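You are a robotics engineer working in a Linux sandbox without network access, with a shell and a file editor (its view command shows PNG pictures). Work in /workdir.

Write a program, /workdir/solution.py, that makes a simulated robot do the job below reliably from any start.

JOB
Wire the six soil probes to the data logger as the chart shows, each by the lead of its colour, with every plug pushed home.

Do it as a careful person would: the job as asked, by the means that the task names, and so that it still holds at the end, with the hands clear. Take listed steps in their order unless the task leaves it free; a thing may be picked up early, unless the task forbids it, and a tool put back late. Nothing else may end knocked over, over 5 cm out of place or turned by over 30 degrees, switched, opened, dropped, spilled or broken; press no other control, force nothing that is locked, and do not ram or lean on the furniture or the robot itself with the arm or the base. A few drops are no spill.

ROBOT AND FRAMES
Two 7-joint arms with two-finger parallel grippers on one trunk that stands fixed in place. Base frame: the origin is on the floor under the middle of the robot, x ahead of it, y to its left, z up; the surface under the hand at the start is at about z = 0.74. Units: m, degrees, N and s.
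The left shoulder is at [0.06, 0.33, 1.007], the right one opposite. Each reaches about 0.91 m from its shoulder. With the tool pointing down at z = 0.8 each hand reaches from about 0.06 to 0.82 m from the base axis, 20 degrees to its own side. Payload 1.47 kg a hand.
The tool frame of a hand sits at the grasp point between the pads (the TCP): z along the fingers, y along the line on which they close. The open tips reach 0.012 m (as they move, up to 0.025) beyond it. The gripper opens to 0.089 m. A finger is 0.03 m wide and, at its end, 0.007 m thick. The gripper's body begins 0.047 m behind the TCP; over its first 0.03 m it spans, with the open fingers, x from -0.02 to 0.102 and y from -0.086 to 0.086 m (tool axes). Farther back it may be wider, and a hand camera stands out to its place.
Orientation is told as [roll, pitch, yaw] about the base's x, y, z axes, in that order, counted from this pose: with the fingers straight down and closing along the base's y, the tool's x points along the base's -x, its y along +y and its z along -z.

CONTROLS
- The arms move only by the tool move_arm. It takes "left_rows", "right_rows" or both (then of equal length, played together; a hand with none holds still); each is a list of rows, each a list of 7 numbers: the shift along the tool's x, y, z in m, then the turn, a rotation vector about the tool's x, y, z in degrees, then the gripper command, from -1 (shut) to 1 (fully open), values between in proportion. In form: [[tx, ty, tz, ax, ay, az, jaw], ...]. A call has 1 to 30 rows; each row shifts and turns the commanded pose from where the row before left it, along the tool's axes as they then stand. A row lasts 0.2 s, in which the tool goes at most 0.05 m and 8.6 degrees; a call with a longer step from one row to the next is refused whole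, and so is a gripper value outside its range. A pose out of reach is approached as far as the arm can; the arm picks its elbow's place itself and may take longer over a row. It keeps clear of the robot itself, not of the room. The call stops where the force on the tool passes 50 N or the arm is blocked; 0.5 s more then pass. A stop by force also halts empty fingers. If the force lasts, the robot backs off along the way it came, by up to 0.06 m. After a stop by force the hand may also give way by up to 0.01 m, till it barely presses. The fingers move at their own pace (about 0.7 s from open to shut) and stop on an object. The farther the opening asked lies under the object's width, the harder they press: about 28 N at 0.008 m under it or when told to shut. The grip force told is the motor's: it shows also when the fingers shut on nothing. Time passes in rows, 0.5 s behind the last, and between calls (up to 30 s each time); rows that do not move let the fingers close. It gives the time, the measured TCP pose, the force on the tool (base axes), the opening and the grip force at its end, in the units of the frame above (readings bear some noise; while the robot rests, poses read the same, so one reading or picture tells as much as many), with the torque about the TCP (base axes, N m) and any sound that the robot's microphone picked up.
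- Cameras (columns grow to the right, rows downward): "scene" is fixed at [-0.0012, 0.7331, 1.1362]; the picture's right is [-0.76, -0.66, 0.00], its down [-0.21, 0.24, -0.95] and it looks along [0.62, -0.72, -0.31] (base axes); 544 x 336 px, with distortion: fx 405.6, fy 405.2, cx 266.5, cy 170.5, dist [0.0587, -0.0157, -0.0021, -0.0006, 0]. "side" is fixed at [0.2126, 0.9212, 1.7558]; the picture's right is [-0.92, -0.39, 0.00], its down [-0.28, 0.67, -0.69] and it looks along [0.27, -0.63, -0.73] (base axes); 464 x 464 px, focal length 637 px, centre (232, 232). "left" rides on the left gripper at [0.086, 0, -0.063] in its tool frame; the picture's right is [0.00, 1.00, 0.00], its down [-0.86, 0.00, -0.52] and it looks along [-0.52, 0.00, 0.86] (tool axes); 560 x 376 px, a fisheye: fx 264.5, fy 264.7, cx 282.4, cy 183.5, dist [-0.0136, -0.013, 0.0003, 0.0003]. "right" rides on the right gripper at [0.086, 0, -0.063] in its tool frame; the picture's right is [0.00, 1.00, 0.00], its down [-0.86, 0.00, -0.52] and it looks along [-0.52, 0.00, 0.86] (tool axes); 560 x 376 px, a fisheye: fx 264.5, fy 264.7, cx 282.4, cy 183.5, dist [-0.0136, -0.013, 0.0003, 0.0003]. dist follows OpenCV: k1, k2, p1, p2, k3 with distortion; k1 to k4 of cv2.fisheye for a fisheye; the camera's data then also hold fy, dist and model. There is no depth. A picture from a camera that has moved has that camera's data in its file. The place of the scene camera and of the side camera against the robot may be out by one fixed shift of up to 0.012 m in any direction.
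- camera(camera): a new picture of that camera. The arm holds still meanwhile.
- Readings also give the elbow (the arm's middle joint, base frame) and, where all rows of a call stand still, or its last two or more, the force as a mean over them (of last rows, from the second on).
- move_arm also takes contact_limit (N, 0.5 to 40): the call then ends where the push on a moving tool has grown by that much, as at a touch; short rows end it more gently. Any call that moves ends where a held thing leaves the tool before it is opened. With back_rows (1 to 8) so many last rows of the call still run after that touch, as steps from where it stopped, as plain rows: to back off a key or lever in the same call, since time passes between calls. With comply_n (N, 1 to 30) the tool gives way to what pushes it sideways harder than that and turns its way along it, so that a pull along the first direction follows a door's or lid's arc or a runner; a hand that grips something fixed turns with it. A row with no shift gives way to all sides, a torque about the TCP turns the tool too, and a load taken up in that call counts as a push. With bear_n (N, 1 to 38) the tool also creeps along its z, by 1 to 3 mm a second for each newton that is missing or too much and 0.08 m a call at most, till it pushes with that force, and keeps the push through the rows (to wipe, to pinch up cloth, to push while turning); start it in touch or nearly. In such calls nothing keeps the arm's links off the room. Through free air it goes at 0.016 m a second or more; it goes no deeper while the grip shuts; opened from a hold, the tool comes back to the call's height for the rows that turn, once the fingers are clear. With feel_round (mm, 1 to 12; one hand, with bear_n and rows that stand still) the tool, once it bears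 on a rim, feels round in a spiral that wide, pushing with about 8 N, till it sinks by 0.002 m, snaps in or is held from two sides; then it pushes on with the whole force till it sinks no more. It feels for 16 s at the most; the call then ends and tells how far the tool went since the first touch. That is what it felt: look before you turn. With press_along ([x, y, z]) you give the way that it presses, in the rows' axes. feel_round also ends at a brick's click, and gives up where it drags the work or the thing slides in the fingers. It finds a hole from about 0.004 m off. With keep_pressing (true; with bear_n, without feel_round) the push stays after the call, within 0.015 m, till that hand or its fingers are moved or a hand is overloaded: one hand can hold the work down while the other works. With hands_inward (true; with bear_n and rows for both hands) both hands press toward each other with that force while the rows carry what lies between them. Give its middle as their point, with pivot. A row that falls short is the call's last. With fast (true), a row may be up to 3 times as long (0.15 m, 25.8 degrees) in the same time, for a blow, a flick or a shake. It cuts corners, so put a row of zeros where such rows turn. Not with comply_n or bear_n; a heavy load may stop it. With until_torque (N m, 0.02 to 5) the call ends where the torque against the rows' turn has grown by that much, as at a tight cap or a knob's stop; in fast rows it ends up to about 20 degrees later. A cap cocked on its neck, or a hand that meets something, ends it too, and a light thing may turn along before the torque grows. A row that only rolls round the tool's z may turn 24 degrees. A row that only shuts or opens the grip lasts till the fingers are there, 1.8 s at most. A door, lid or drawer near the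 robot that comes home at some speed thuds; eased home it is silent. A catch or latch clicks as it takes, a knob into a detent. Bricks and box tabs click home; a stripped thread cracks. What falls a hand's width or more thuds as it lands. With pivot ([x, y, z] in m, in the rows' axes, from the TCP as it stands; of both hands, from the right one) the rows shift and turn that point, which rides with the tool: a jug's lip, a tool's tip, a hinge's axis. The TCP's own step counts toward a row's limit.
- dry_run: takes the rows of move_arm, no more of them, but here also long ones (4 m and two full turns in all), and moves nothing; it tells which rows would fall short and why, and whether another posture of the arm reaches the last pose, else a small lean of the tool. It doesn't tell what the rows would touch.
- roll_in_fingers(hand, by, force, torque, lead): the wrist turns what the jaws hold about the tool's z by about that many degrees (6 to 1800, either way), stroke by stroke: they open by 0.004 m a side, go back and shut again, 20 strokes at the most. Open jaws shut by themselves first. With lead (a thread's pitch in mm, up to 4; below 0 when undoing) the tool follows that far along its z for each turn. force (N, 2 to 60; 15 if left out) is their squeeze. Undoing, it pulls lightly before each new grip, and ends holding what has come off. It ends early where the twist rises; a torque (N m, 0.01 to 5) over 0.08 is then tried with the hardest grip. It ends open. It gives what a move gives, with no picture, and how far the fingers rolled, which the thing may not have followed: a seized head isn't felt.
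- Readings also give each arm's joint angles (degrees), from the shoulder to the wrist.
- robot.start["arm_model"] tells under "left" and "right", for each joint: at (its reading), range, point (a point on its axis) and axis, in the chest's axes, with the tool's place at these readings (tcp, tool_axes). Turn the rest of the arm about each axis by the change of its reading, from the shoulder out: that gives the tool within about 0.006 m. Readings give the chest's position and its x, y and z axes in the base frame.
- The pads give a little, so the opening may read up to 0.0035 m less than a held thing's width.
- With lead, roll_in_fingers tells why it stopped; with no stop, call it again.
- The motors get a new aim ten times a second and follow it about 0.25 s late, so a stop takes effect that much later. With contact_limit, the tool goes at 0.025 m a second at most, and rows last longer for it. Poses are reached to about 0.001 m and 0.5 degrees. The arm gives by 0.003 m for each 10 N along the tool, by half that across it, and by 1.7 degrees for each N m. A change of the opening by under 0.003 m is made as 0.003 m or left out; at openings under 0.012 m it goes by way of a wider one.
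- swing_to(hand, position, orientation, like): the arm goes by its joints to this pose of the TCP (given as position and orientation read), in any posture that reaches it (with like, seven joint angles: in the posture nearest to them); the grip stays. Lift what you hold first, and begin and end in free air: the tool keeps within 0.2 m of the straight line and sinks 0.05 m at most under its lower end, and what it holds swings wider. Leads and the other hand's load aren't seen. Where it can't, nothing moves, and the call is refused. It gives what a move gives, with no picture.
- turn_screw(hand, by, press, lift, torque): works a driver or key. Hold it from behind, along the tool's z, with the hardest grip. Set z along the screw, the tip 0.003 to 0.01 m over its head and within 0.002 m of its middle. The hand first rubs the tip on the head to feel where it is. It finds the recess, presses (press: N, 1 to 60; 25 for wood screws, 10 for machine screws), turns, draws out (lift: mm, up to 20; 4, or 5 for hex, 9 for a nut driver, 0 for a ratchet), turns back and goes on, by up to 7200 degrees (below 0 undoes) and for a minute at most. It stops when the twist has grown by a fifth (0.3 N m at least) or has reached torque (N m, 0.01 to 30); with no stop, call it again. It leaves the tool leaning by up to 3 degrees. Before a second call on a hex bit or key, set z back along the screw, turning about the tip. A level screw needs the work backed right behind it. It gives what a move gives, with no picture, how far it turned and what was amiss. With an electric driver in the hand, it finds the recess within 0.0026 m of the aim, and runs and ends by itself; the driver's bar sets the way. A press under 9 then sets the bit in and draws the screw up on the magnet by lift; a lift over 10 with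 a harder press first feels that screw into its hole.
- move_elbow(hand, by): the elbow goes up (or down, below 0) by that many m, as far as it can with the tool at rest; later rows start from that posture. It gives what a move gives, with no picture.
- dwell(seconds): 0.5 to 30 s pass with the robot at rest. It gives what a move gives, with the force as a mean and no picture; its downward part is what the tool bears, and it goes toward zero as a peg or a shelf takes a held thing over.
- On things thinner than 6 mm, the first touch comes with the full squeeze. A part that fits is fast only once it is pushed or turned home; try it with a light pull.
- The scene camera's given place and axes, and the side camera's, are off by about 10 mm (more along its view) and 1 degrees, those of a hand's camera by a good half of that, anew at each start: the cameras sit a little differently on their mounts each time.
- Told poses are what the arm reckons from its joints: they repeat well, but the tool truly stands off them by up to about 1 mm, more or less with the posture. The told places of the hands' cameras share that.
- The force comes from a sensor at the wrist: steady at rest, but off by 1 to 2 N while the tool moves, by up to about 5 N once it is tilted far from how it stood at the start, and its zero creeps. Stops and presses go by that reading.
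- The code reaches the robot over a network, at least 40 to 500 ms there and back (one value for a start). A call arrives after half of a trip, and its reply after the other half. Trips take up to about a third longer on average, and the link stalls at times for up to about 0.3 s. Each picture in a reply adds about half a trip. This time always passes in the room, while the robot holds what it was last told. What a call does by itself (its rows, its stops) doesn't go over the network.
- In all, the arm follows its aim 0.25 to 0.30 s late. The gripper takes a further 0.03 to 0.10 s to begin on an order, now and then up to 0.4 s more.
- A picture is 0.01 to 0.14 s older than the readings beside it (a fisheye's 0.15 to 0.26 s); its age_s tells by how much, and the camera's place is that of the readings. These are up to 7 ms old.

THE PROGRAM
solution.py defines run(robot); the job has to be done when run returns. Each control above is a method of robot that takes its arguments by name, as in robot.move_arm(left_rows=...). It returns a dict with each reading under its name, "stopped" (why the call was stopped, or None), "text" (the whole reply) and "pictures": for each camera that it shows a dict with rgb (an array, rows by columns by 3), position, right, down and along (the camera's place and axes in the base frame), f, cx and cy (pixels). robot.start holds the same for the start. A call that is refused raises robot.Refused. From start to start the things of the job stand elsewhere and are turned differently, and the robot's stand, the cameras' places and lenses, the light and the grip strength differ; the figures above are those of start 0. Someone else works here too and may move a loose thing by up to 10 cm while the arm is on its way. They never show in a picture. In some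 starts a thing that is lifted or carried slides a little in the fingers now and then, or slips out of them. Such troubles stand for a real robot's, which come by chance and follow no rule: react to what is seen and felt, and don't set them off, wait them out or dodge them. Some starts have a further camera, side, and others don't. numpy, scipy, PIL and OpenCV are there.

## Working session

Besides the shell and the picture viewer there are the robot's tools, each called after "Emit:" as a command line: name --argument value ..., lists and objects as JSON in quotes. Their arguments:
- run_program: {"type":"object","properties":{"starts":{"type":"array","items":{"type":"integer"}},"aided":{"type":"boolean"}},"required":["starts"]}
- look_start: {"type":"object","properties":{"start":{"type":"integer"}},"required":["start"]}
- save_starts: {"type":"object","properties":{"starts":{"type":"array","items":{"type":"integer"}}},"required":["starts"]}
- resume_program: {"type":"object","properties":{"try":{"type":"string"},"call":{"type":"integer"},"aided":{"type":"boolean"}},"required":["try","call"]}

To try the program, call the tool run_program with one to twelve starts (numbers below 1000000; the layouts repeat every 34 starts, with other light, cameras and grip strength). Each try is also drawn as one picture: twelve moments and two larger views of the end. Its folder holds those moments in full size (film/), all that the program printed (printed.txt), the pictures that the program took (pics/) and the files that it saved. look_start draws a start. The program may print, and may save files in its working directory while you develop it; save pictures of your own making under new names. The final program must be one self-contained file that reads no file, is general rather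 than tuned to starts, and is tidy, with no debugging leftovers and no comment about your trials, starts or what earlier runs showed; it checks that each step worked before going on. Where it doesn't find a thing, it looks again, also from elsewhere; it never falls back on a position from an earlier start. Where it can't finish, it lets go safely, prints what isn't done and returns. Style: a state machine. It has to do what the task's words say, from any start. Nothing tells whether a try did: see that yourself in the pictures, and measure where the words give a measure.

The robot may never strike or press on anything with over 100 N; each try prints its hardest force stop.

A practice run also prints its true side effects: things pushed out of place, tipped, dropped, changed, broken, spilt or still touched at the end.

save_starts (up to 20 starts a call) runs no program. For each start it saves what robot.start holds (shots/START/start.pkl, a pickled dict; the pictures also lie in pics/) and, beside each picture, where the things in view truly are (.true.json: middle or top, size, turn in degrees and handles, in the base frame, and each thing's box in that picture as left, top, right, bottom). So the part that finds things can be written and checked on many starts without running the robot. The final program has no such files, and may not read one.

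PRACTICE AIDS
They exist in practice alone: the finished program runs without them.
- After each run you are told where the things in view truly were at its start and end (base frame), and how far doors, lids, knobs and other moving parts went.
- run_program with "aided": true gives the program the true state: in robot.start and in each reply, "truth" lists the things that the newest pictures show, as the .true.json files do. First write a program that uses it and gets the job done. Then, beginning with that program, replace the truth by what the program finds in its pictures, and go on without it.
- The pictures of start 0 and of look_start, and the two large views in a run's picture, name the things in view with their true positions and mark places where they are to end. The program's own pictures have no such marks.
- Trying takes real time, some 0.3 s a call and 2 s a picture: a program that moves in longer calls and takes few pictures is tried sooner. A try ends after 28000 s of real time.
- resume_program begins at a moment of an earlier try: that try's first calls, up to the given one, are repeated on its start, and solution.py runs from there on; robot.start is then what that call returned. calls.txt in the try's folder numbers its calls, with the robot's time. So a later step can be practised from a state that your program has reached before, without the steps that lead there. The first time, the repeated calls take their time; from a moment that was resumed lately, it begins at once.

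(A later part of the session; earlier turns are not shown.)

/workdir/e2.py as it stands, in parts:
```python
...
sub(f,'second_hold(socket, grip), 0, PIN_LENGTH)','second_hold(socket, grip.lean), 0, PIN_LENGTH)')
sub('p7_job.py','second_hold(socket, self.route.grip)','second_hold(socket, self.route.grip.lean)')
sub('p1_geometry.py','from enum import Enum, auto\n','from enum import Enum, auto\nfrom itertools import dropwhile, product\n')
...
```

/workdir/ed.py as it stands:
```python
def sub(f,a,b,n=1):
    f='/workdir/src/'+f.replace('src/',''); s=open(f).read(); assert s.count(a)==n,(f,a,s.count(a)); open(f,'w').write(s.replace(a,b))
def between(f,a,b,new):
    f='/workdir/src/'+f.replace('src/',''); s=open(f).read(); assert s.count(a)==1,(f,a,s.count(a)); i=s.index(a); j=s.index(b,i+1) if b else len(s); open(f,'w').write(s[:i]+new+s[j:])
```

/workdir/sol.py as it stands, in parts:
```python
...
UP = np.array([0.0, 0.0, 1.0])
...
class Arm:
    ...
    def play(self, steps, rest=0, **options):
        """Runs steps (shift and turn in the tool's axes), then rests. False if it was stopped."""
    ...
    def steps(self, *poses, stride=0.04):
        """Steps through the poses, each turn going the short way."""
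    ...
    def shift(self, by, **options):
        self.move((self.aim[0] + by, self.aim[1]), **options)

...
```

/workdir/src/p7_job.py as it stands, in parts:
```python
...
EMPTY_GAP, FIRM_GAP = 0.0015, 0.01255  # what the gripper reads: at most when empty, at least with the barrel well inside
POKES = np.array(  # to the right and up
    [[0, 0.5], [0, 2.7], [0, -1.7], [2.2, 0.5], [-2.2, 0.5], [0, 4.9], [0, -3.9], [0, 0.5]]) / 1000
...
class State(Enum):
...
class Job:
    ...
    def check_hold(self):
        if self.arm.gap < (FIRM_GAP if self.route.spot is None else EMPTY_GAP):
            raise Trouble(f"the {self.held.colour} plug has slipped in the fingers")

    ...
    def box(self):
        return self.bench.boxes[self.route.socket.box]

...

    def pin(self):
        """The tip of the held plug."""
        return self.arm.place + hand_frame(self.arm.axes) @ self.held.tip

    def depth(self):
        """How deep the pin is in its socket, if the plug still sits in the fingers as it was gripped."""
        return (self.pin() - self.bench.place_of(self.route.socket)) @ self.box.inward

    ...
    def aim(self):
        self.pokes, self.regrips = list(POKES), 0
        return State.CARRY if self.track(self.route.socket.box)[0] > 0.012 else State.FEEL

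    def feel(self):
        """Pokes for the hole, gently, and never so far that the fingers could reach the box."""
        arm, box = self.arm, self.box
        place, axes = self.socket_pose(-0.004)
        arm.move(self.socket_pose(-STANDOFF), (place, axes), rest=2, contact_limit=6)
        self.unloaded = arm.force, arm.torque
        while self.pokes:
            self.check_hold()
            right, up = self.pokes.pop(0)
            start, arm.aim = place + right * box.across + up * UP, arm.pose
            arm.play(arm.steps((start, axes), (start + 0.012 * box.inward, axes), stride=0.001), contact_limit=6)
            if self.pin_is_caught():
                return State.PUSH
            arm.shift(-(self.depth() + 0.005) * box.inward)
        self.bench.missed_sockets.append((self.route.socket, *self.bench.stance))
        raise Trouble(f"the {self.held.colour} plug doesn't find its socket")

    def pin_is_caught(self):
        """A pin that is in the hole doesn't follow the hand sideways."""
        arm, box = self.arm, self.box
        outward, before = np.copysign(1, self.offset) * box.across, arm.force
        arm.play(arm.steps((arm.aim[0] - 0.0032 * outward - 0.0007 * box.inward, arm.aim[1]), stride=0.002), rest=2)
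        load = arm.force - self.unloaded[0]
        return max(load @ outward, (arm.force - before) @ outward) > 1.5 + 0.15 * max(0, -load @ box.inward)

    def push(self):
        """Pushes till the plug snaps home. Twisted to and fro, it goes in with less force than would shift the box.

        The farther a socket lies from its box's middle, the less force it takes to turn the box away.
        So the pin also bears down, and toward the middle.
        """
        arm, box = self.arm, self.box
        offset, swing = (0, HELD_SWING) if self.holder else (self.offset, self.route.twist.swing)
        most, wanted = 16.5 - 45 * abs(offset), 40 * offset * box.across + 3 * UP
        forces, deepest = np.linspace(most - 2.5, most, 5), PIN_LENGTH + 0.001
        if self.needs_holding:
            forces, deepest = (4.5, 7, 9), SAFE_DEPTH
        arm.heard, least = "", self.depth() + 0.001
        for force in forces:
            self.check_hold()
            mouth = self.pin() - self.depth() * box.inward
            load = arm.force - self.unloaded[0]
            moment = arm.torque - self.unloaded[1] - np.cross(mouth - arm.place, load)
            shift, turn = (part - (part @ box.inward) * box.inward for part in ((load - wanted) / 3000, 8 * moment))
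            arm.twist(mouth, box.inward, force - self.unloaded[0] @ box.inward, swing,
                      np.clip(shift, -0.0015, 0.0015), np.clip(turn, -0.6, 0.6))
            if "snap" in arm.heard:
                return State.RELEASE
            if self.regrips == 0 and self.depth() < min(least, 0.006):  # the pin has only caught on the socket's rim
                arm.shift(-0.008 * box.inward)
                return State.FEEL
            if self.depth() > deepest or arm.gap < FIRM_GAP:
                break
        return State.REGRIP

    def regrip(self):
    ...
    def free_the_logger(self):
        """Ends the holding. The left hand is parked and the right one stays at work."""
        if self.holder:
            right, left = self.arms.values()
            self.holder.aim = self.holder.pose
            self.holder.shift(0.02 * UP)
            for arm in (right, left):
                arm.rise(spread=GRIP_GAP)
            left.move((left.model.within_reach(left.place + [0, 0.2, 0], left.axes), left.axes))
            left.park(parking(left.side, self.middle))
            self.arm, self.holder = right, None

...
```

```bash
cd /workdir && cat src/p6_plan.py
```

```text
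# ---------------------------------------------------------------- what is where, and what to do next

GRIP_GAP = 0.022
CARRY_HEIGHT = 0.09
FINGER_DEPTH = 0.0245
FINGER_TIPS = np.array([[x, y * side, FINGER_DEPTH] for x in np.linspace(-0.016, 0.016, 9)
                        for y in (0.011, 0.0145, 0.018) for side in (1, -1)])
GRIPPER_SECTIONS = np.array([  # tool z, least and greatest x, half width
    [0.0245, -0.016, 0.016, 0.018], [0.011, -0.016, 0.016, 0.025], [-0.018, -0.016, 0.016, 0.027],
    [-0.032, -0.014, 0.014, 0.044], [-0.043, -0.007, 0.007, 0.062], [-0.05, -0.007, 0.007, 0.062],
    [-0.045, -0.024, 0.024, 0.048], [-0.065, -0.026, 0.026, 0.053], [-0.085, -0.028, 0.028, 0.05],
    [-0.105, -0.03, 0.03, 0.049], [-0.085, -0.055, -0.03, 0.018], [-0.05, 0.075, 0.108, 0.016]])
OPEN_HULL, HOLDING_HULL, SHUT_HULL = (
    np.array([[x, y * (half - closing * (high < 0.02 and z > -0.06)), z] for z, low, high, half in GRIPPER_SECTIONS
              for x in np.linspace(low, high, 3) for y in np.linspace(-1, 1, 5)])
    for closing in (0, GRIP_GAP / 2 - BARREL_RADIUS, GRIP_GAP / 2))
STANDOFF = 0.02
LEAST_CLEARANCE = 0.005
RAKE_ROLL, RAKE_STROKE = 38 * DEG, 0.045
HOLD_APART = 0.14  # between the socket and the fingers that hold the logger down
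RELAY_COST, RAKE_COST = 0.15, 0.25  # over that of the easiest way straight into a socket


@dataclass(frozen=True)
class Grip:
    """The fingers' lean and roll in degrees, and the barrel's place from the pads' middle in millimetres."""
    lean: int
    roll: int
    ahead: int
    aside: int = 0

    @property
    def on_lead(self):
        return self.ahead > 40

    @property
    def gaps(self):
        """Between what the gripper reads when it has this part of the plug, and nothing else."""
        if self.on_lead or self.ahead < -25:
            return 0.002, 0.0045
        return (0.005, 0.0105) if self.ahead > 25 else (0.009, 0.0138)


# A firm grip lets the barrel's front stand out, so that it can be pushed home.
# A slight one, also on the boot, the pin or the lead, serves to lay the plug elsewhere.
FIRM_GRIPS = [Grip(lean, roll, 9) for lean, roll in ((3, 0), (7, 0), (3, 7), (3, -7), (7, 7), (7, -7), (12, 0))]
SLIGHT_GRIPS = [Grip(0, roll, ahead) for roll in (0, 7, -7, 12, -12, 16, -16, 20, -20)
                for ahead in (9, -5, 18, -16, 32, -32, 51, 69, 87, 105) if abs(roll) <= 12 or abs(ahead) < 20]


@dataclass(frozen=True)
class Twist:
    """The hand's roll at a socket, and how far it swings to either side while it pushes, in degrees."""
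    roll: int
    swing: int


TWISTS = [Twist(roll, swing) for roll in (0, 7, -7, 14, -14, 20, -20, 26, -26) for swing in (12, 9, 6)]
WIDEST_ROLL = {"logger": 32, "planter": 26}


def first_hold(socket, lean):
    """A plug in the hand's frame, when it was taken from the table."""
    return Plug(socket.colour, np.array([0.009, 0, -0.0225]), 0.0, -lean * DEG)


def second_hold(socket, lean):
    """A plug in the hand's frame, when it was taken as it stuck in its socket."""
    return Plug(socket.colour, np.array([0.0105, 0, -0.018]), 0.0, -lean * DEG)


def hand_frame(axes):
    """The tool's axes named like the base's: x toward the held plug's pin, z up."""
    return axes @ FINGERS_DOWN


def fingertips(place, axes):
    return place + FINGER_DEPTH * axes[:, 2]


def hull_at(place, axes, hull=OPEN_HULL):
    return place + hull @ axes.T


def parking(side, middle):
    """Where the hand of this side waits while the other one works round the middle."""
    return np.array([0.33, np.clip(middle[1] + 0.4 * side, -0.38, 0.56), 0.97])


@dataclass
class Route:
    """A way to take a plug into a socket. With a spot, or with a stroke of the shut fingers that rakes it
    away from a box, it only gets the plug to a better place on the table."""
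    arm: Arm
    posture: Posture
    plug: Plug
    pose: tuple  # of the hand, down at the plug
    cost: float
    grip: Grip = None
    socket: Socket = None
    twist: Twist = None
    spot: Plug = None
    stroke: np.ndarray = None


def cheapest(routes):
    return min((route for route in routes if route is not None), key=lambda route: route.cost, default=None)


class Bench:
    """The boxes, the sockets and the loose plugs as last seen, and the routes that they allow."""

    def __init__(self, arms, boxes, sockets):
        self.arms, self.boxes, self.sockets = arms, boxes, sockets
        self.table_z = np.mean([box.middle[2] for box in boxes]) - SOCKET_HEIGHT
        self.loose = {colour: [] for colour in HUES}
        self.points = table_grid(boxes)
        self.room = np.zeros(self.points.shape[:2])
        self.front = boxes[LOGGER].middle[0]  # a plug that lies nearer to the robot is close to the table's edge
        self.all_stances = [(arm, posture) for arm in arms.values() for posture in (ELBOW_UP[arm.hand], ELBOW_IN)]
        self.stance = None  # the arm at work and its posture
        self.attempts = Counter()  # by colour, since its last plug went home
        self.missed_places = []  # where the fingers failed to get a plug
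        self.used_spots = []
        self.known_twists = {}
        self.missed_sockets = []  # where a plug failed to go in, and with which stance

    def place_box(self, number, box):
        self.boxes[number], self.known_twists = box, {}

    def place_of(self, socket):
        return self.boxes[socket.box].sockets[socket.number]

    def seated(self, socket):
        """The plug as it stands when it is home in the socket."""
        box = self.boxes[socket.box]
        return Plug(socket.colour, self.place_of(socket) - BARREL_HALF * box.inward, box.yaw)

    def stuck(self, view, socket):
        """The plug that the view shows in the socket, home or not. None if there is none."""
        guess = self.seated(socket).moved(np.array([-0.004, 0, 0, 0, 0]))
        plug = fit_plug([view], guess, np.array([0.01, 0.0003, 0.00005, 0.03, 0.02]))
        return plug if plug.score > 0.65 else None

    def is_bare(self, view, socket):
        """Whether the view shows the socket with no plug in it."""
        return (self.stuck(view, socket) is None
                and find_mark(view, self.boxes[socket.box], self.place_of(socket), 0.002) is not None)

    def resting(self, plug):
        """A loose plug as it can lie: flat on the table, unless it was clearly seen to lie on something."""
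        rise = plug.rise if abs(plug.rise) > 4 * DEG else 0.0
        lowest = self.table_z + BARREL_RADIUS + BARREL_HALF * abs(np.sin(rise))
        return replace(plug, middle=at_height(plug.middle, max(plug.middle[2], lowest)), rise=rise)

    def empty(self, colour):
        return [socket for socket in self.sockets if socket.colour == colour and not socket.done]

    def wanted(self, colour):
        """The best seen loose plugs of a colour, as many as it has empty sockets."""
        return self.loose[colour][:len(self.empty(colour))]

    def filled(self, box):
        return [socket.number for socket in self.sockets if socket.box == box and socket.done]

    def box_distance(self, points):
        return np.min([box.distance(points) for box in self.boxes], 0)

    def update(self, view):
        """Notes the plugs and the free room that the view shows. Returns the plugs."""
        points, visible = self.points, open_table(view, self.points, self.boxes)
        rays = unit(points - view.place)
        for socket in self.sockets:
            if socket.done:
                visible &= sum(self.seated(socket).outline(view.place, rays, 0.001)) < 0.1
        maps = {name: image * visible for name, image in colour_maps(view, points, MAP_STEP).items()}
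        found = [plug for plug in distinct([plug for colour in HUES for plug in find_plugs(maps, points, colour)])
                 if self.empty(plug.colour)]
        bare = visible & (sum(maps.values()) < 0.6) & (np.log(view.sample(points).max(2) + 6) > view.grey.max() - 1)
        for plug in found:
            bare &= norm(points - plug.tip) > 0.003
        bare = cv2.morphologyEx(bare.astype(np.uint8), cv2.MORPH_CLOSE, np.ones((2, 2), np.uint8))
        self.room = cv2.distanceTransform(bare, cv2.DIST_L2, 3) * MAP_STEP
        for colour, plugs in self.loose.items():
            plugs = [replace(plug, score=0.98 * plug.score) for plug in plugs
                     if self.room.flat[norm(points - plug.middle).argmin()] < 0.003]
            self.loose[colour] = distinct(plugs + [plug for plug in found if plug.colour == colour])[:2]
        return found

    def forget(self, plug):
        self.loose[plug.colour] = [other for other in self.loose[plug.colour]
                                   if norm(other.middle - plug.middle) > PLUG_SPACING]

    def note(self, plug):
        self.forget(plug)
        self.loose[plug.colour].insert(0, plug)

    def neighbours(self, plug):
        return [other for colour in HUES for other in self.wanted(colour)
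                if PLUG_SPACING < norm(other.middle - plug.middle) < 0.06]

    # ------------------------------------------------------------ poses of the hand

    def grip_pose(self, plug, grip):
        """The pose round a lying plug in which the fingers just touch the table."""
        part, yaw = plug.part(-grip.ahead / 1000)
        axes = attitude(yaw, grip.lean * DEG + plug.rise * (grip.lean > 0), grip.roll * DEG)
        line = part + axes[:, 1] * grip.aside / 1000
        return line + axes[:, 2] * (self.table_z - (FINGER_TIPS @ axes[2]).min() - line[2]) / axes[2, 2], axes

    def socket_pose(self, socket, held, roll, depth):
        """The pose that puts the tip of a held plug this deep into the socket."""
        box = self.boxes[socket.box]
        axes = attitude(box.yaw, -held.rise, roll * DEG)
        return self.place_of(socket) + depth * box.inward - hand_frame(axes) @ held.tip, axes

    def clearance(self, place, axes, hull=OPEN_HULL):
        """How far the gripper stays from the boxes and from the plugs in them."""
        hull = hull_at(place, axes, hull)
        return min([self.box_distance(hull).min()]
                   + [self.seated(socket).distance(hull).min() - 0.001 for socket in self.sockets if socket.done])

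    def finger_room(self, plug, grip):
        """How far the fingers stay from this plug and from its neighbours when they come down round it."""
        place, axes = self.grip_pose(plug, grip)
        tips = place + FINGER_TIPS @ axes.T
        tips += np.outer(plug.middle[2] - tips[:, 2], axes[:, 2] / axes[2, 2])
        return min(other.distance(tips).min() for other in [plug, *self.neighbours(plug)])

    def last_joint(self, arm, posture, place, axes):
        """The last joint's angle at a pose, or None where the arm can't well get there."""
        angle, stretch, elbow = arm.model.solve(place, axes, posture.swivel)
        middle = self.boxes[LOGGER].middle
        apart = min(norm((point - parking(-arm.side, middle))[:2]) for point in (place, place + 0.08 * axes[:, 0]))
        if 0.24 < stretch < 0.627 and -158 * DEG < angle < 165 * DEG and apart > 0.19 and elbow[1] > middle[1] - 0.42:
            return angle
        return None

    def joins(self, route, goal):
        """Whether the arm gets from the plug to a pose, turning the hand the short way."""
        joints = [self.last_joint(route.arm, route.posture, *pose) for pose in (route.pose, goal)]
        return None not in joints and route.arm.model.whole_turns(route.pose, joints[0], goal, joints[1]) == 0

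    # ------------------------------------------------------------ routes

    def stances(self, plug, pose, cost, **details):
        """A route for each arm and posture that reaches the pose."""
        cost += sum(0.2 * ramp(norm(fingertips(*pose) - place), 0.03, 0.005) for place in self.missed_places)
        return [Route(*stance, plug, pose, cost + 0.008 * (stance != self.stance), **details)
                for stance in self.all_stances if self.last_joint(*stance, *pose) is not None]

    def takes(self, plug, grips):
        """The ways to take hold of a plug, the cheapest first."""
        takes = []
        for grip in grips:
            tightness = {aside: 40 * max(0, 0.002 - self.finger_room(plug, replace(grip, aside=aside))) + 0.002 * abs(aside)
                         for aside in ((0, 2, -2, 4, -4, 6, -6) if self.neighbours(plug) else (0,))}
            grip = replace(grip, aside=min(tightness, key=tightness.get))
            pose = self.grip_pose(plug, grip)
            if self.clearance(*pose) > LEAST_CLEARANCE:
                cost = (0.002 * (grip.lean + abs(grip.roll) + abs(grip.ahead - 9)) + tightness[grip.aside]
                        + (1.5 if grip.on_lead else 0.4) * plug.clutter[np.abs(PLUG_SPAN + grip.ahead) < 20].max())
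                takes += self.stances(plug, pose, cost, grip=grip)
        return sorted(takes, key=lambda take: take.cost)

    def strain(self, arm, posture, socket, held, twist):
        """A cost for how near the arm gets to its limits as it twists the plug home. None if it passes them."""
        home, *swung = (self.socket_pose(socket, held, twist.roll + side * twist.swing, PIN_LENGTH + 0.006)
                        for side in (0, 1, -1))
        if self.last_joint(arm, posture, *home) is None:
            return None
        angle, stretch = np.abs([arm.model.solve(*pose, posture.swivel)[:2] for pose in swung]).max(0)
        if stretch > 0.638 or angle > 170 * DEG:
            return None
        return max(0, angle / DEG - 150) / 1000 + max(0, stretch - 0.62)

    def twists(self, socket):
        """The twists for which the boxes and their plugs leave room at a socket, as (cost, lean, twist).

        The cheapest comes first, and costs nothing. A small swing takes more force, which tells most at a box's ends.
        """
        key, box, options = (socket.box, socket.number), self.boxes[socket.box], []
        if key in self.known_twists:
            return self.known_twists[key]
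        offset = norm(self.place_of(socket) - box.middle)
        around = [thing for thing in self.boxes + [self.seated(other) for other in self.sockets
                                                   if other.done and other is not socket]
                  if thing is not box and thing.distance(self.place_of(socket)) < 0.12]
        for lean, twist in product({grip.lean for grip in FIRM_GRIPS}, TWISTS):
            rolls = twist.roll - twist.swing, twist.roll + twist.swing
            before, home, beyond = (
                np.vstack([hull_at(*self.socket_pose(socket, first_hold(socket, lean), roll, depth), HOLDING_HULL)
                           for roll in rolls]) for depth in (-STANDOFF, PIN_LENGTH, PIN_LENGTH + 0.004))
            room = min((thing.distance(np.vstack([before, beyond])).min() for thing in around), default=1)
            if room > 0.002 and box.distance(home).min() > LEAST_CLEARANCE:
                cost = (0.002 * abs(twist.roll) + (0.01 + 0.15 * offset) * (12 - twist.swing) + 8 * max(0, 0.012 - room)
                        + 0.02 * max(0, abs(twist.roll) + twist.swing - WIDEST_ROLL[box.kind]))
                options.append((cost, lean, twist))
        options.sort(key=lambda option: option[0])
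        options = list(dropwhile(lambda option: all(
            self.strain(*stance, socket, first_hold(socket, option[1]), option[2]) is None
            for stance in self.all_stances), options))
        self.known_twists[key] = [(cost - options[0][0], lean, twist) for cost, lean, twist in options]
        return self.known_twists[key]

    def into_socket(self, take, socket):
        """The take as a route to the socket, if the arm gets there with room to twist the plug. Else None."""
        held = take.plug.seen_from(take.pose[0], hand_frame(take.pose[1]))
        for cost, _, twist in [option for option in self.twists(socket) if option[1] == take.grip.lean][:9]:
            strain = self.strain(take.arm, take.posture, socket, held, twist)
            if strain is not None and self.joins(take, self.socket_pose(socket, held, twist.roll, PIN_LENGTH)):
                cost += strain + 0.06 * self.missed_sockets.count((socket, take.arm, take.posture))
                return replace(take, socket=socket, twist=twist, cost=take.cost + cost)
        return None

    def direct_route(self, plug, socket):
        best = None
        for take in self.takes(plug, FIRM_GRIPS):
            if best is None or take.cost < best.cost:
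                best = cheapest([best, self.into_socket(take, socket)])
        return best

    def spots(self, plug):
        """Places and headings in which the plug could be laid down, the handiest first."""
        points, room = self.points[::16, ::16].reshape(-1, 3), self.room[::16, ::16].ravel()
        usable = (self.box_distance(points) > 0.085) & (points[:, 0] > self.front) & (room > 0.006)
        for other in self.sockets:
            if other.colour == plug.colour and other.done:
                usable &= norm(points - self.place_of(other)) < 0.42
        for other in [other for other in self.used_spots if other.colour == plug.colour][-3:]:
            usable &= norm(points - other.middle) > 0.05
        spots = [(abs(norm(point - plug.middle) - 0.04) + 0.04 * abs(turn) + 8 * max(0, 0.032 - free),
                  Plug(plug.colour, point, wrap(plug.yaw + turn), score=1.0))
                 for point, free in zip(points[usable], room[usable]) for turn in np.arange(-150, 151, 30) * DEG]
        return [spot for _, spot in sorted(spots, key=lambda entry: entry[0])[:500]]

    def relay_route(self, takes, socket):
        """A route by one of the best takes to a free spot from which the plug can go straight to the socket."""
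        takes = [take for take in takes if take.cost < takes[0].cost + 0.03][:6]
        for spot in self.spots(takes[0].plug) if takes else ():
            poses = ((take, self.grip_pose(spot, take.grip)) for take in takes)
            take = next((take for take, pose in poses if self.joins(take, pose) and self.clearance(*pose) > 0.01), None)
            spring = np.clip(0.6 * wrap(takes[0].plug.yaw - spot.yaw), -0.5, 0.5)  # the lead turns the plug back
            onward = (self.direct_route(replace(spot, yaw=spot.yaw + turn), socket)
                      for turn in (min(spring, -0.2), max(spring, 0.2)))
            if take and all(route and route.cost < RELAY_COST for route in onward):
                return replace(take, socket=socket, spot=spot, cost=take.cost + RELAY_COST)
        return None

    def rake_route(self, plug, socket):
        """A route that brings the shut fingers down between a box and a plug close to it, or its lead."""
        targets = [(plug.middle, 0.015, 0)] + [(plug.tail[i], 0.006, TAIL_STEP * i) for i in range(2, len(plug.tail), 2)]
        routes = []
        for target, margin, distance in targets if self.box_distance(plug.middle) < 0.06 else ():
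            box = min(self.boxes, key=lambda box: box.distance(target))
            stroke = -(RAKE_STROKE + 0.6 * distance) * box.inward
            for side in (1, -1):
                axes = attitude(box.yaw + side * np.pi / 2, 0, -side * RAKE_ROLL)
                place = at_height(target + margin * box.inward, self.table_z) - axes @ [0, side * 0.007, FINGER_DEPTH]
                room = min(self.clearance(place + lift * UP, axes, SHUT_HULL) for lift in (0, 0.018))
                if room > LEAST_CLEARANCE:
                    place = place + min(room - LEAST_CLEARANCE, 0.005) * box.inward
                    routes += self.stances(plug, (place, axes), RAKE_COST + 0.3 * distance, socket=socket, stroke=stroke)
        return cheapest(route for route in routes if self.joins(route, (route.pose[0] + route.stroke, route.pose[1])))

    def route(self, plug, socket):
        """The cheapest route for the plug, or None."""
        direct = self.direct_route(plug, socket)
        if direct and direct.cost < RELAY_COST:
            return direct
        return cheapest([direct, self.relay_route(self.takes(plug, SLIGHT_GRIPS), socket), self.rake_route(plug, socket)])

    def push_route(self, arm, socket):
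        """A route by which this arm takes the plug that sticks in a socket, to push it on. Or None."""
        grip = FIRM_GRIPS[0]
        pose = self.socket_pose(socket, second_hold(socket, grip.lean), 0, PIN_LENGTH)
        takes = [Route(arm, posture, self.seated(socket), pose, cost, grip)
                 for posture, cost in ((ELBOW_UP[arm.hand], 0), (ELBOW_OUT, 0.01), (ELBOW_IN, 0.03))]
        return cheapest(self.into_socket(take, socket) for take in takes)

    def holding_pose(self, arm, route):
        """The pose in which this arm's fingertips stand on the logger, clear of the hand on the route."""
        socket, box = route.socket, self.boxes[LOGGER]
        roll = arm.side * (10 + max(0, -arm.side * route.twist.roll))
        tips = (self.place_of(socket) - arm.side * HOLD_APART * box.across + 0.035 * box.inward
                + (box.SHAPES[box.kind][4] - SOCKET_HEIGHT) * UP)
        for lean in range(10, 60, 3):
            axes = attitude(arm.model.azimuth(tips) + np.pi, -lean * DEG, roll * DEG)
            place = tips - FINGER_DEPTH * axes[:, 2]
            if arm.model.solve(place, axes, ELBOW_UP[arm.hand].swivel)[1] < 0.61:
                break
        return place, axes

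    def carry_path(self, start, goal):
        """Poses that take a held plug from one pose to another, low over the table and round the boxes."""
        poses = [(at_height(start[0], max(start[0][2], self.table_z + 0.055)), start[1])]
        for place, axes in poses_between(start, goal, 7):
            place = at_height(place, self.table_z + CARRY_HEIGHT)
            while self.box_distance(place) < 0.085 or self.clearance(place, axes) < 0.01:
                place = place - 0.005 * self.boxes[LOGGER].inward
            poses.append((place, axes))
        return poses + [goal]

    # ------------------------------------------------------------ the order of the work

    def exposure(self, plug):
        """How badly the plug is placed for waiting: close to a box, or close to the table's edge."""
        return ramp(self.box_distance(plug.middle), 0.08, 0.04) + ramp(plug.middle[0] - self.front, 0.03, -0.04)

    def covering(self, socket, plug):
        """How likely a lead in this socket is to lie over the plug. It runs out in a V toward its other socket."""
        start, inward = self.place_of(socket), self.boxes[socket.box].inward
        bend = np.mean([self.place_of(other) for other in self.sockets if other.colour == socket.colour], 0) - 0.24 * inward
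        course = np.vstack([np.linspace(start, start - 0.07 * inward, 5), np.linspace(start - 0.07 * inward, bend, 12)])
        return ramp(norm((course - plug.middle)[:, :2]).min(), 0.06, 0.02) * (1 + self.exposure(plug))

    def next_route(self):
        """The route to take next, or None.

        The planters come first: no hand can hold them, and a lead that is fast at one end can't be pushed off
        the table. Then comes what is badly placed, easy to get, and would lie least over the plugs that wait.
        """
        moves = []
        for colour in HUES:
            plugs, sockets = self.wanted(colour), self.empty(colour)
            effort = [[min(getattr(self.direct_route(plug, socket), "cost", 1), RELAY_COST) for socket in sockets]
                      for plug in plugs]
            for i, j in np.ndindex(len(plugs), len(sockets)):
                plug, socket = plugs[i], sockets[j]
                rivals = [(other, its_socket) for name in HUES if name != colour for other in self.wanted(name)
                          for its_socket in self.empty(name)[:1]]
                moves.append((0.5 * len(sockets) * (socket.box == LOGGER) - 0.15 * self.exposure(plug)
                              + 0.1 * sum(self.covering(socket, other) - self.covering(its_socket, plug) / len(sockets)
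                                          for other, its_socket in rivals)
                              + 0.5 * (effort[i][j] + (effort[1 - i][1 - j] if len(plugs) > 1 else 0))
                              + 0.02 * self.attempts[colour], plug, socket))
        best, best_rank = None, np.inf
        for rank, plug, socket in sorted(moves, key=lambda move: move[0]):
            route = self.route(plug, socket) if rank < best_rank else None
            if route and rank + max(0, route.cost - RAKE_COST) < best_rank:
                best, best_rank = route, rank + max(0, route.cost - RAKE_COST)
        return best
```

```bash
cd /workdir && cat lg.sh && ./lg.sh 081_start8 712 745 230; grep -h "heard" runs/08[01]_start*/out.txt | grep -v snap | head; cat x_force.py
```

```text
#!/bin/bash
# lg.sh RUN from to : compact log
awk -v a=$2 -v b=$3 '/^  #/{n=substr($1,2)+0} n>=a&&n<=b' runs/$1*/out.txt | sed -E 's/q \[([^]]*), (-?[0-9]+)\]/q7 \2/; s/stopped in row ([0-9]+) \((left|right) hand\): the force on the tool ch[a-z ]*/STOP\1/; s/move_ //; s/, / /g' | cut -c1-${4:-170}
  #712 swing r 0 [0.4797 -0.0798 0.9799] [0.0 -0.2 -6.9] q7 -142 F [0.1 0.0 0.5] gap 0.0888 t 1672.8 
  #713 r 6 [0.6542 -0.1146 0.9304] [0.2 -2.9 -1.3] q7 -159 F [0.2 0.3 0.1] gap 0.0888 t 1674.9 
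  #714 r 1 [0.6538 -0.1148 0.9301] [0.2 -3.0 -1.4] q7 -159 F [-0.2 0.2 0.4] gap 0.0224 t 1676.6 
  #715 l 6 [0.728 0.0504 0.9267] [10.4 15.8 158.8] q7 -9 F [-1.0 -0.9 -0.2] gap 0.0224 t 1678.8 
  #716 l 1 [0.7282 0.0509 0.9267] [10.4 15.8 158.8] q7 -9 F [-0.6 -0.6 -0.2] gap 0.0 t 1680.0 
  #717 l 2 [0.7433 0.0299 0.866] [10.4 15.8 158.8] q7 -8 F [-0.8 -1.1 -0.2] gap 0.0 t 1683.5 
  #718 l 11 [0.7434 0.0304 0.8579] [10.4 15.8 158.8] q7 -8 F [-0.9 -0.4 0.7] gap 0.0 t 1685.7 >> STOP7
  #719 l 4 [0.7434 0.0304 0.8577] [10.3 16.2 158.8] q7 -8 F [-3.0 1.9 11.0] gap 0.0 t 1687.3 
  #720 l 4 [0.743 0.0305 0.8576] [10.3 17.2 158.8] q7 -9 F [-5.5 3.4 27.3] gap 0.0 t 1689.0 
  #721 l 4 [0.7427 0.0306 0.8578] [10.3 18.0 158.8] q7 -9 F [2.0 -0.2 27.5] gap 0.0 t 1690.7 
  #722 l 4 [0.7428 0.0306 0.8583] [10.2 18.4 158.7] q7 -9 F [-1.2 -0.5 2.0] gap 0.0 t 1692.9 >> stops so far: 1 | stopped in row 4 (left hand): the arm was blocked (hand on s
  #723 r 5 [0.6547 -0.115 0.8472] [0.2 -3.0 -1.4] q7 -159 F [0.0 -0.1 0.1] gap 0.0224 t 1694.7 >> stops so far: 1
 == REGRIP  (cpu 95)
  #724 camera right
  moved 0.00036448384783783675
  seen 1 4 -4.3 1.00
  #725 r 4 [0.6797 -0.1158 0.8025] [0.2 -3.0 -1.4] q7 -159 F [0.0 0.0 0.2] gap 0.0224 t 1699.0 >> stops so far: 1
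  #726 r 1 [0.6797 -0.1155 0.8027] [0.2 -3.0 -1.3] q7 -159 F [-0.1 1.0 0.1] gap 0.0128 t 1700.2 >> stops so far: 1
 == PUSH  (cpu 95)
  #727 r 8 [0.6917 -0.1172 0.802] [-0.2 -3.1 -1.0] q7 -159 F [-7.6 -1.6 4.2] gap 0.0128 t 1702.7 >> stops so far: 1
  push 14.0 21.62567520579648 [-7.5646  1.7596  4.    ]
 == REGRIP  (cpu 95)
  #728 r 1 [0.6916 -0.1173 0.802] [-0.2 -3.0 -0.9] q7 -160 F [0.2 -0.1 0.4] gap 0.0224 t 1704.4 >> stops so far: 1
  #729 r 5 [0.6685 -0.1155 0.8463] [0.0 -3.5 -1.4] q7 -158 F [0.0 0.1 0.0] gap 0.0224 t 1706.2 >> stops so far: 1
  #730 camera right
  moved 0.013345031824382588
  seen 1 4 -4.6 0.99
  #731 r 4 [0.6897 -0.1185 0.8021] [0.1 -2.8 1.9] q7 -162 F [0.3 0.1 0.7] gap 0.0224 t 1710.3 >> stops so far: 1
  #732 r 1 [0.6897 -0.1186 0.8024] [0.1 -2.8 1.9] q7 -162 F [0.0 -0.1 0.5] gap 0.0128 t 1711.6 >> stops so far: 1
 == PUSH  (cpu 95)
  #733 r 8 [0.7002 -0.1198 0.8014] [-0.1 -2.9 2.2] q7 -162 F [-6.7 -3.0 2.4] gap 0.0128 t 1714.1 >> stops so far: 1
  push 13.696709390662969 19.24409551649497 [-7.1034  2.8551  1.7   ]
 == REGRIP  (cpu 95)
  #734 r 1 [0.7001 -0.1198 0.8015] [-0.1 -2.8 2.3] q7 -162 F [-0.2 -0.5 -0.1] gap 0.0224 t 1715.8 >> stops so far: 1
  #735 r 5 [0.677 -0.1195 0.8464] [0.1 -3.3 2.3] q7 -162 F [0.2 -0.2 0.3] gap 0.0224 t 1717.7 >> stops so far: 1
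  #736 camera right
  moved 0.012401473125695128
  seen 1 4 -4.5 0.98
  #737 r 4 [0.7006 -0.1212 0.8024] [-0.1 -2.9 4.5] q7 -164 F [0.0 0.0 0.2] gap 0.0224 t 1721.8 >> stops so far: 1
  #738 r 1 [0.7006 -0.1211 0.8025] [-0.1 -2.9 4.6] q7 -164 F [0.0 -0.3 0.0] gap 0.0128 t 1723.2 >> stops so far: 1
 == PUSH  (cpu 95)
  #739 r 8 [0.7107 -0.1213 0.8021] [-0.2 -2.3 5.1] q7 -165 F [-9.2 -2.8 3.4] gap 0.0128 t 1725.7 >> stops so far: 1
  push 14.0 19.376330919330698 [-9.4047  2.008   3.2   ]
 == REGRIP  (cpu 95)
  #740 r 1 [0.7107 -0.1214 0.8022] [-0.2 -2.2 5.1] q7 -165 F [0.1 -0.2 0.0] gap 0.0216 t 1727.5 >> stops so far: 1
  #741 r 5 [0.688 -0.122 0.846] [0.0 -2.9 4.6] q7 -164 F [0.0 -0.2 0.4] gap 0.0216 t 1729.3 >> stops so far: 1
  #742 camera right
  moved 0.0116373485116643
  seen 1 4 -4.3 0.98
  #743 r 4 [0.7103 -0.1239 0.8027] [0.0 -3.0 8.0] q7 -168 F [-0.1 0.1 0.6] gap 0.0216 t 1733.3 >> stops so far: 1
  #744 r 1 [0.7108 -0.1237 0.803] [0.0 -3.1 8.0] q7 -168 F [0.6 0.3 0.5] gap 0.0128 t 1734.6 >> stops so far: 1
 == PUSH  (cpu 96)
  #745 r 8 [0.7218 -0.1235 0.8022] [-0.3 -2.8 7.9] q7 -168 F [-8.2 -3.2 4.1] gap 0.0128 t 1737.2 >> stops so far: 1
  push 14.085931148195224 20.878781735360935 [-8.4646  2.2024  3.5   ]
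 == REGRIP  (cpu 96)
  #537 move_ l 28 [0.4428, 0.0222, 0.929] [0.0, -2.9, -4.2] q [3, 6, 38, 118, -6, 55, -140] F [1.0, -0.5, -1.1] gap 0.0215 t 1144.8 >> heard: thud

_init = Job.__init__
def _forced(s, robot):
    _init(s, robot); s.logger_slides = True
Job.__init__ = _forced
```

```bash
cd /workdir && for r in runs/081_start*; do echo == $r; awk '/== HOLD/{p=1;next} /== REGRIP|== RECOVER/{p=0} p' $r/out.txt | grep -E "(l|r) 4 .*gap 0.0(00[0-9])? " | sed -E 's/q \[([^]]*), (-?[0-9]+)\]/q7 \2/; s/move_ //; s/, / /g' | cut -c1-170 | head -12; done
```

```text
== runs/081_start0
  #341 r 4 [0.7277 0.0149 0.8586] [-18.5 21.4 -159.1] q7 -32 F [-3.2 -1.4 11.1] gap 0.0 t 845.0 
  #342 r 4 [0.7273 0.0147 0.8584] [-18.6 22.3 -159.1] q7 -33 F [-3.9 -2.0 26.8] gap 0.0 t 846.6 
  #343 r 4 [0.7271 0.0145 0.8584] [-18.5 23.1 -159.2] q7 -34 F [3.2 0.6 28.3] gap 0.0 t 848.3 
  #344 r 4 [0.7269 0.0144 0.8584] [-18.5 23.4 -159.2] q7 -35 F [5.7 0.7 29.6] gap 0.0 t 849.9 
  #415 r 4 [0.7271 -0.0268 0.8582] [-10.4 16.1 -158.1] q7 -27 F [-2.8 -1.4 10.7] gap 0.0 t 1035.9 
  #416 r 4 [0.7268 -0.0269 0.8581] [-10.3 16.8 -158.1] q7 -27 F [-6.0 -3.1 27.8] gap 0.0 t 1037.5 
  #417 r 4 [0.7266 -0.0269 0.8582] [-10.2 17.7 -158.1] q7 -28 F [3.7 0.1 28.4] gap 0.0 t 1039.2 
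  #418 r 4 [0.7264 -0.027 0.8582] [-10.2 18.0 -158.1] q7 -28 F [6.2 0.4 29.6] gap 0.0 t 1040.9 
  #511 r 4 [0.7286 0.0607 0.8591] [-11.0 25.1 -154.1] q7 -28 F [-4.1 -2.4 11.4] gap 0.0 t 1250.0 
  #512 r 4 [0.7282 0.0605 0.859] [-10.8 26.2 -154.0] q7 -30 F [-4.3 -3.6 26.8] gap 0.0 t 1251.7 
  #513 r 4 [0.7276 0.0602 0.8591] [-10.7 27.2 -154.0] q7 -31 F [4.8 -0.2 28.2] gap 0.0 t 1253.3 
  #514 r 4 [0.7275 0.0602 0.8591] [-10.7 27.3 -154.0] q7 -31 F [5.4 -0.7 29.0] gap 0.0 t 1255.1 
== runs/081_start14
  #402 l 4 [0.6572 0.0409 0.8563] [17.3 9.6 156.4] q7 -13 F [-4.6 2.4 12.3] gap 0.0 t 876.6 
  #403 l 4 [0.6567 0.041 0.8563] [17.2 10.6 156.4] q7 -13 F [-5.5 3.9 28.9] gap 0.0 t 878.0 
  #404 l 4 [0.6564 0.0412 0.8564] [17.2 11.4 156.5] q7 -14 F [2.8 0.0 28.8] gap 0.0 t 879.5 
  #405 l 4 [0.6563 0.0413 0.8564] [17.1 11.8 156.6] q7 -14 F [6.1 -1.0 28.1] gap 0.0 t 880.9 
  #514 r 4 [0.6728 -0.116 0.8573] [-10.1 10.2 -162.1] q7 -32 F [-2.8 0.3 11.6] gap 0.0 t 1094.4 
  #515 r 4 [0.6726 -0.1161 0.8572] [-10.1 10.8 -162.1] q7 -32 F [-5.4 -0.2 29.0] gap 0.0 t 1095.8 
  #516 r 4 [0.6722 -0.1163 0.8571] [-10.0 11.6 -162.1] q7 -33 F [3.6 1.2 28.5] gap 0.0 t 1097.2 
  #517 r 4 [0.6721 -0.1163 0.8571] [-9.9 11.8 -162.1] q7 -33 F [5.1 0.7 29.1] gap 0.0 t 1098.7 
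  #655 r 4 [0.6762 -0.0316 0.8571] [-17.4 9.9 -156.7] q7 -32 F [-1.7 0.6 10.9] gap 0.0 t 1378.9 
  #656 r 4 [0.676 -0.0317 0.8569] [-17.5 10.4 -156.7] q7 -32 F [-6.3 -1.8 29.2] gap 0.0 t 1380.4 
  #657 r 4 [0.6757 -0.032 0.8573] [-17.3 11.4 -156.7] q7 -33 F [5.0 1.7 28.1] gap 0.0 t 1381.8 
  #658 r 4 [0.6757 -0.032 0.8573] [-17.2 11.4 -156.7] q7 -33 F [4.7 0.7 29.4] gap 0.0 t 1383.4 
== runs/081_start21
  #353 l 4 [0.6134 0.1244 0.857] [10.2 9.9 161.0] q7 -12 F [-3.3 1.6 12.4] gap 0.0 t 811.0 
  #354 l 4 [0.6132 0.1244 0.8569] [10.1 10.4 161.0] q7 -12 F [-5.6 3.3 28.1] gap 0.0 t 812.5 
  #355 l 4 [0.6129 0.1247 0.857] [10.0 11.4 161.0] q7 -13 F [2.5 -0.1 28.1] gap 0.0 t 814.1 
  #356 l 4 [0.6128 0.1247 0.857] [10.0 11.5 161.1] q7 -13 F [3.3 0.6 29.2] gap 0.0 t 815.6 
  #429 l 4 [0.6126 0.1694 0.857] [10.0 10.1 165.2] q7 -13 F [-4.1 0.1 12.0] gap 0.0 t 972.0 
  #430 l 4 [0.6124 0.1694 0.8568] [9.9 10.6 165.2] q7 -14 F [-8.1 2.0 29.2] gap 0.0 t 973.6 
  #431 l 4 [0.612 0.1695 0.857] [9.8 11.5 165.3] q7 -14 F [1.3 0.5 28.1] gap 0.0 t 975.1 
  #432 l 4 [0.6119 0.1696 0.8572] [9.7 11.9 165.4] q7 -14 F [4.5 0.6 29.5] gap 0.0 t 976.7 
  #508 r 4 [0.6336 -0.0737 0.8566] [-10.2 10.0 -157.4] q7 -33 F [-4.4 -1.1 12.6] gap 0.0 t 1140.4 
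  #509 r 4 [0.6334 -0.0738 0.8564] [-10.2 10.6 -157.4] q7 -34 F [-6.0 -1.0 29.5] gap 0.0 t 1141.9 
  #510 r 4 [0.633 -0.0742 0.8564] [-10.1 11.5 -157.4] q7 -34 F [2.8 1.4 28.6] gap 0.0 t 1143.5 
  #511 r 4 [0.6329 -0.0742 0.8564] [-10.1 11.7 -157.5] q7 -34 F [5.0 1.6 29.1] gap 0.0 t 1145.0 
== runs/081_start29
  #350 r 4 [0.612 0.0736 0.8562] [-17.6 9.5 -146.2] q7 -31 F [-5.1 -3.7 11.9] gap 0.0 t 790.0 
  #351 r 4 [0.6116 0.0734 0.8562] [-17.6 10.4 -146.2] q7 -32 F [-2.4 -2.3 27.8] gap 0.0 t 791.6 
  #352 r 4 [0.6114 0.0733 0.8563] [-17.5 11.0 -146.2] q7 -32 F [2.9 -0.4 28.4] gap 0.0 t 793.1 
  #353 r 4 [0.6113 0.0732 0.8563] [-17.4 11.2 -146.3] q7 -33 F [4.6 0.5 28.7] gap 0.0 t 794.8 
  #421 r 4 [0.6107 0.0281 0.8562] [-17.3 9.6 -149.1] q7 -35 F [-2.9 -2.1 12.4] gap 0.0 t 950.6 
  #422 r 4 [0.6105 0.0279 0.8561] [-17.3 10.1 -149.1] q7 -35 F [-4.7 -3.6 28.8] gap 0.0 t 952.1 
  #423 r 4 [0.6102 0.0278 0.8562] [-17.2 10.9 -149.1] q7 -36 F [3.2 0.6 28.6] gap 0.0 t 953.6 
  #424 r 4 [0.6098 0.0275 0.8561] [-17.3 11.2 -149.2] q7 -36 F [4.5 0.5 29.3] gap 0.0 t 955.4 
  #524 l 4 [0.6174 0.1883 0.8573] [10.3 10.2 167.1] q7 -16 F [-3.7 0.8 12.8] gap 0.0 t 1178.8 
  #525 l 4 [0.6172 0.1884 0.8572] [10.2 10.7 167.1] q7 -16 F [-6.3 1.3 28.3] gap 0.0 t 1180.3 
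  #526 l 4 [0.6168 0.1884 0.8573] [10.2 11.6 167.1] q7 -16 F [2.4 -0.3 27.5] gap 0.0 t 1181.8 
  #527 l 4 [0.6166 0.1883 0.8574] [10.2 12.0 167.1] q7 -16 F [5.1 -0.8 28.8] gap 0.0 t 1183.4 
== runs/081_start33
  #385 r 4 [0.6461 0.0707 0.8564] [-10.1 9.8 -147.0] q7 -25 F [-4.5 -2.8 11.7] gap 0.0 t 812.9 
  #386 r 4 [0.6457 0.0706 0.8563] [-9.9 10.7 -146.9] q7 -26 F [-3.5 -3.2 27.8] gap 0.0 t 814.3 
  #387 r 4 [0.6452 0.0703 0.8565] [-9.7 11.5 -146.9] q7 -27 F [4.3 0.6 28.3] gap 0.0 t 815.7 
  #388 r 4 [0.6451 0.0703 0.8565] [-9.7 11.7 -146.9] q7 -27 F [5.8 1.3 29.9] gap 0.0 t 817.1 
  #474 l 4 [0.657 0.2706 0.8566] [10.1 9.9 175.8] q7 -16 F [-4.2 0.2 12.1] gap 0.0 t 993.6 
  #475 l 4 [0.6567 0.2707 0.8565] [10.1 10.7 175.8] q7 -17 F [-4.8 -0.1 27.7] gap 0.0 t 995.0 
  #476 l 4 [0.6564 0.2707 0.8566] [10.1 11.3 175.8] q7 -17 F [0.4 0.1 28.1] gap 0.0 t 996.4 
  #477 l 4 [0.6563 0.2708 0.8568] [10.2 11.8 175.9] q7 -17 F [5.1 -1.4 28.2] gap 0.0 t 997.8 
  #560 r 4 [0.6635 0.1108 0.857] [-25.3 17.5 -151.3] q7 -32 F [-2.6 -1.7 11.3] gap 0.0 t 1157.9 
  #561 r 4 [0.6632 0.1106 0.8569] [-25.5 18.3 -151.3] q7 -33 F [-3.4 -3.8 27.7] gap 0.0 t 1159.3 
  #562 r 4 [0.6628 0.1101 0.8568] [-25.5 19.2 -151.4] q7 -34 F [4.7 0.6 28.9] gap 0.0 t 1160.7 
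  #563 r 4 [0.6628 0.1101 0.8568] [-25.4 19.2 -151.4] q7 -34 F [4.5 -0.3 30.0] gap 0.0 t 1162.0 
== runs/081_start8
  #412 r 4 [0.7355 -0.1704 0.8569] [-10.1 10.2 -168.2] q7 -28 F [-2.2 -0.9 11.1] gap 0.0 t 982.3 
  #413 r 4 [0.7352 -0.1705 0.8567] [-10.2 10.8 -168.2] q7 -28 F [-4.7 -0.2 28.5] gap 0.0 t 984.0 
  #414 r 4 [0.7348 -0.1701 0.8571] [-10.0 11.7 -168.2] q7 -29 F [4.7 0.8 27.9] gap 0.0 t 985.7 
  #415 r 4 [0.7348 -0.1701 0.8571] [-10.1 11.7 -168.2] q7 -29 F [3.3 0.7 30.1] gap 0.0 t 987.4 
  #489 l 4 [0.7378 0.0749 0.8571] [10.1 13.5 161.5] q7 -10 F [-3.4 0.5 11.6] gap 0.0 t 1152.8 
  #490 l 4 [0.7375 0.075 0.857] [10.1 14.2 161.5] q7 -10 F [-6.7 2.7 27.8] gap 0.0 t 1154.4 
  #491 l 4 [0.7373 0.0751 0.8572] [10.0 15.1 161.5] q7 -11 F [2.0 0.8 28.6] gap 0.0 t 1156.1 
  #492 l 4 [0.7371 0.0751 0.8572] [10.0 15.4 161.5] q7 -11 F [3.7 -0.2 29.1] gap 0.0 t 1157.7 
  #719 l 4 [0.7434 0.0304 0.8577] [10.3 16.2 158.8] q7 -8 F [-3.0 1.9 11.0] gap 0.0 t 1687.3 
  #720 l 4 [0.743 0.0305 0.8576] [10.3 17.2 158.8] q7 -9 F [-5.5 3.4 27.3] gap 0.0 t 1689.0 
  #721 l 4 [0.7427 0.0306 0.8578] [10.3 18.0 158.8] q7 -9 F [2.0 -0.2 27.5] gap 0.0 t 1690.7 
  #722 l 4 [0.7428 0.0306 0.8583] [10.2 18.4 158.7] q7 -9 F [-1.2 -0.5 2.0] gap 0.0 t 1692.9 >> stops so far: 1 | stopped in row 4 (left hand): the arm was blocked (hand 
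```

```bash
cd /workdir && cat > e1.py <<'EOF'
from ed import *
f='p7_job.py'
sub(f,'''            self.holder.aim = self.holder.pose
            self.holder.shift(0.02 * UP)
''','''            place, axes = self.holder.aim = self.holder.pose
            self.holder.play(self.holder.steps((place + 0.02 * UP, axes)))
''')
sub(f,'''    def pin(self):
''','''    @property
    def snapped(self):
        """Whether the plug has been heard to snap home."""
        return any("snap" in arm.heard for arm in self.arms.values())

    def begin_socket(self):
        self.pokes, self.regrips = list(POKES), 0
        for arm in self.arms.values():
            arm.heard = ""

    def pin(self):
''')
sub(f,'''        self.pokes, self.regrips = list(POKES), 0
        return State.CARRY''','''        self.begin_socket()
        return State.CARRY''')
sub(f,'''            if self.pin_is_caught():
''','''            if self.snapped or self.pin_is_caught():
''')
sub(f,'''        arm.heard, least = "", self.depth() + 0.001
        for force in forces:
            self.check_hold()
''','''        least = self.depth() + 0.001
        for force in forces:
            if self.snapped:
                break
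            self.check_hold()
''')
sub(f,'''            if "snap" in arm.heard:
                return State.RELEASE
            if self.regrips == 0 and self.depth() < min(least, 0.006):  # the pin has only caught on the socket's rim
                arm.shift(-0.008 * box.inward)
                return State.FEEL
            if self.depth() > deepest or arm.gap < FIRM_GAP:
                break
        return State.REGRIP
''','''            if self.snapped or self.depth() > deepest or arm.gap < FIRM_GAP:
                break
            if self.regrips == 0 and self.depth() < min(least, 0.006):  # the pin has only caught on the socket's rim
                arm.shift(-0.008 * box.inward)
                return State.FEEL
        return State.RELEASE if self.snapped else State.REGRIP
''')
EOF
echo skip
```

```text
skip
```

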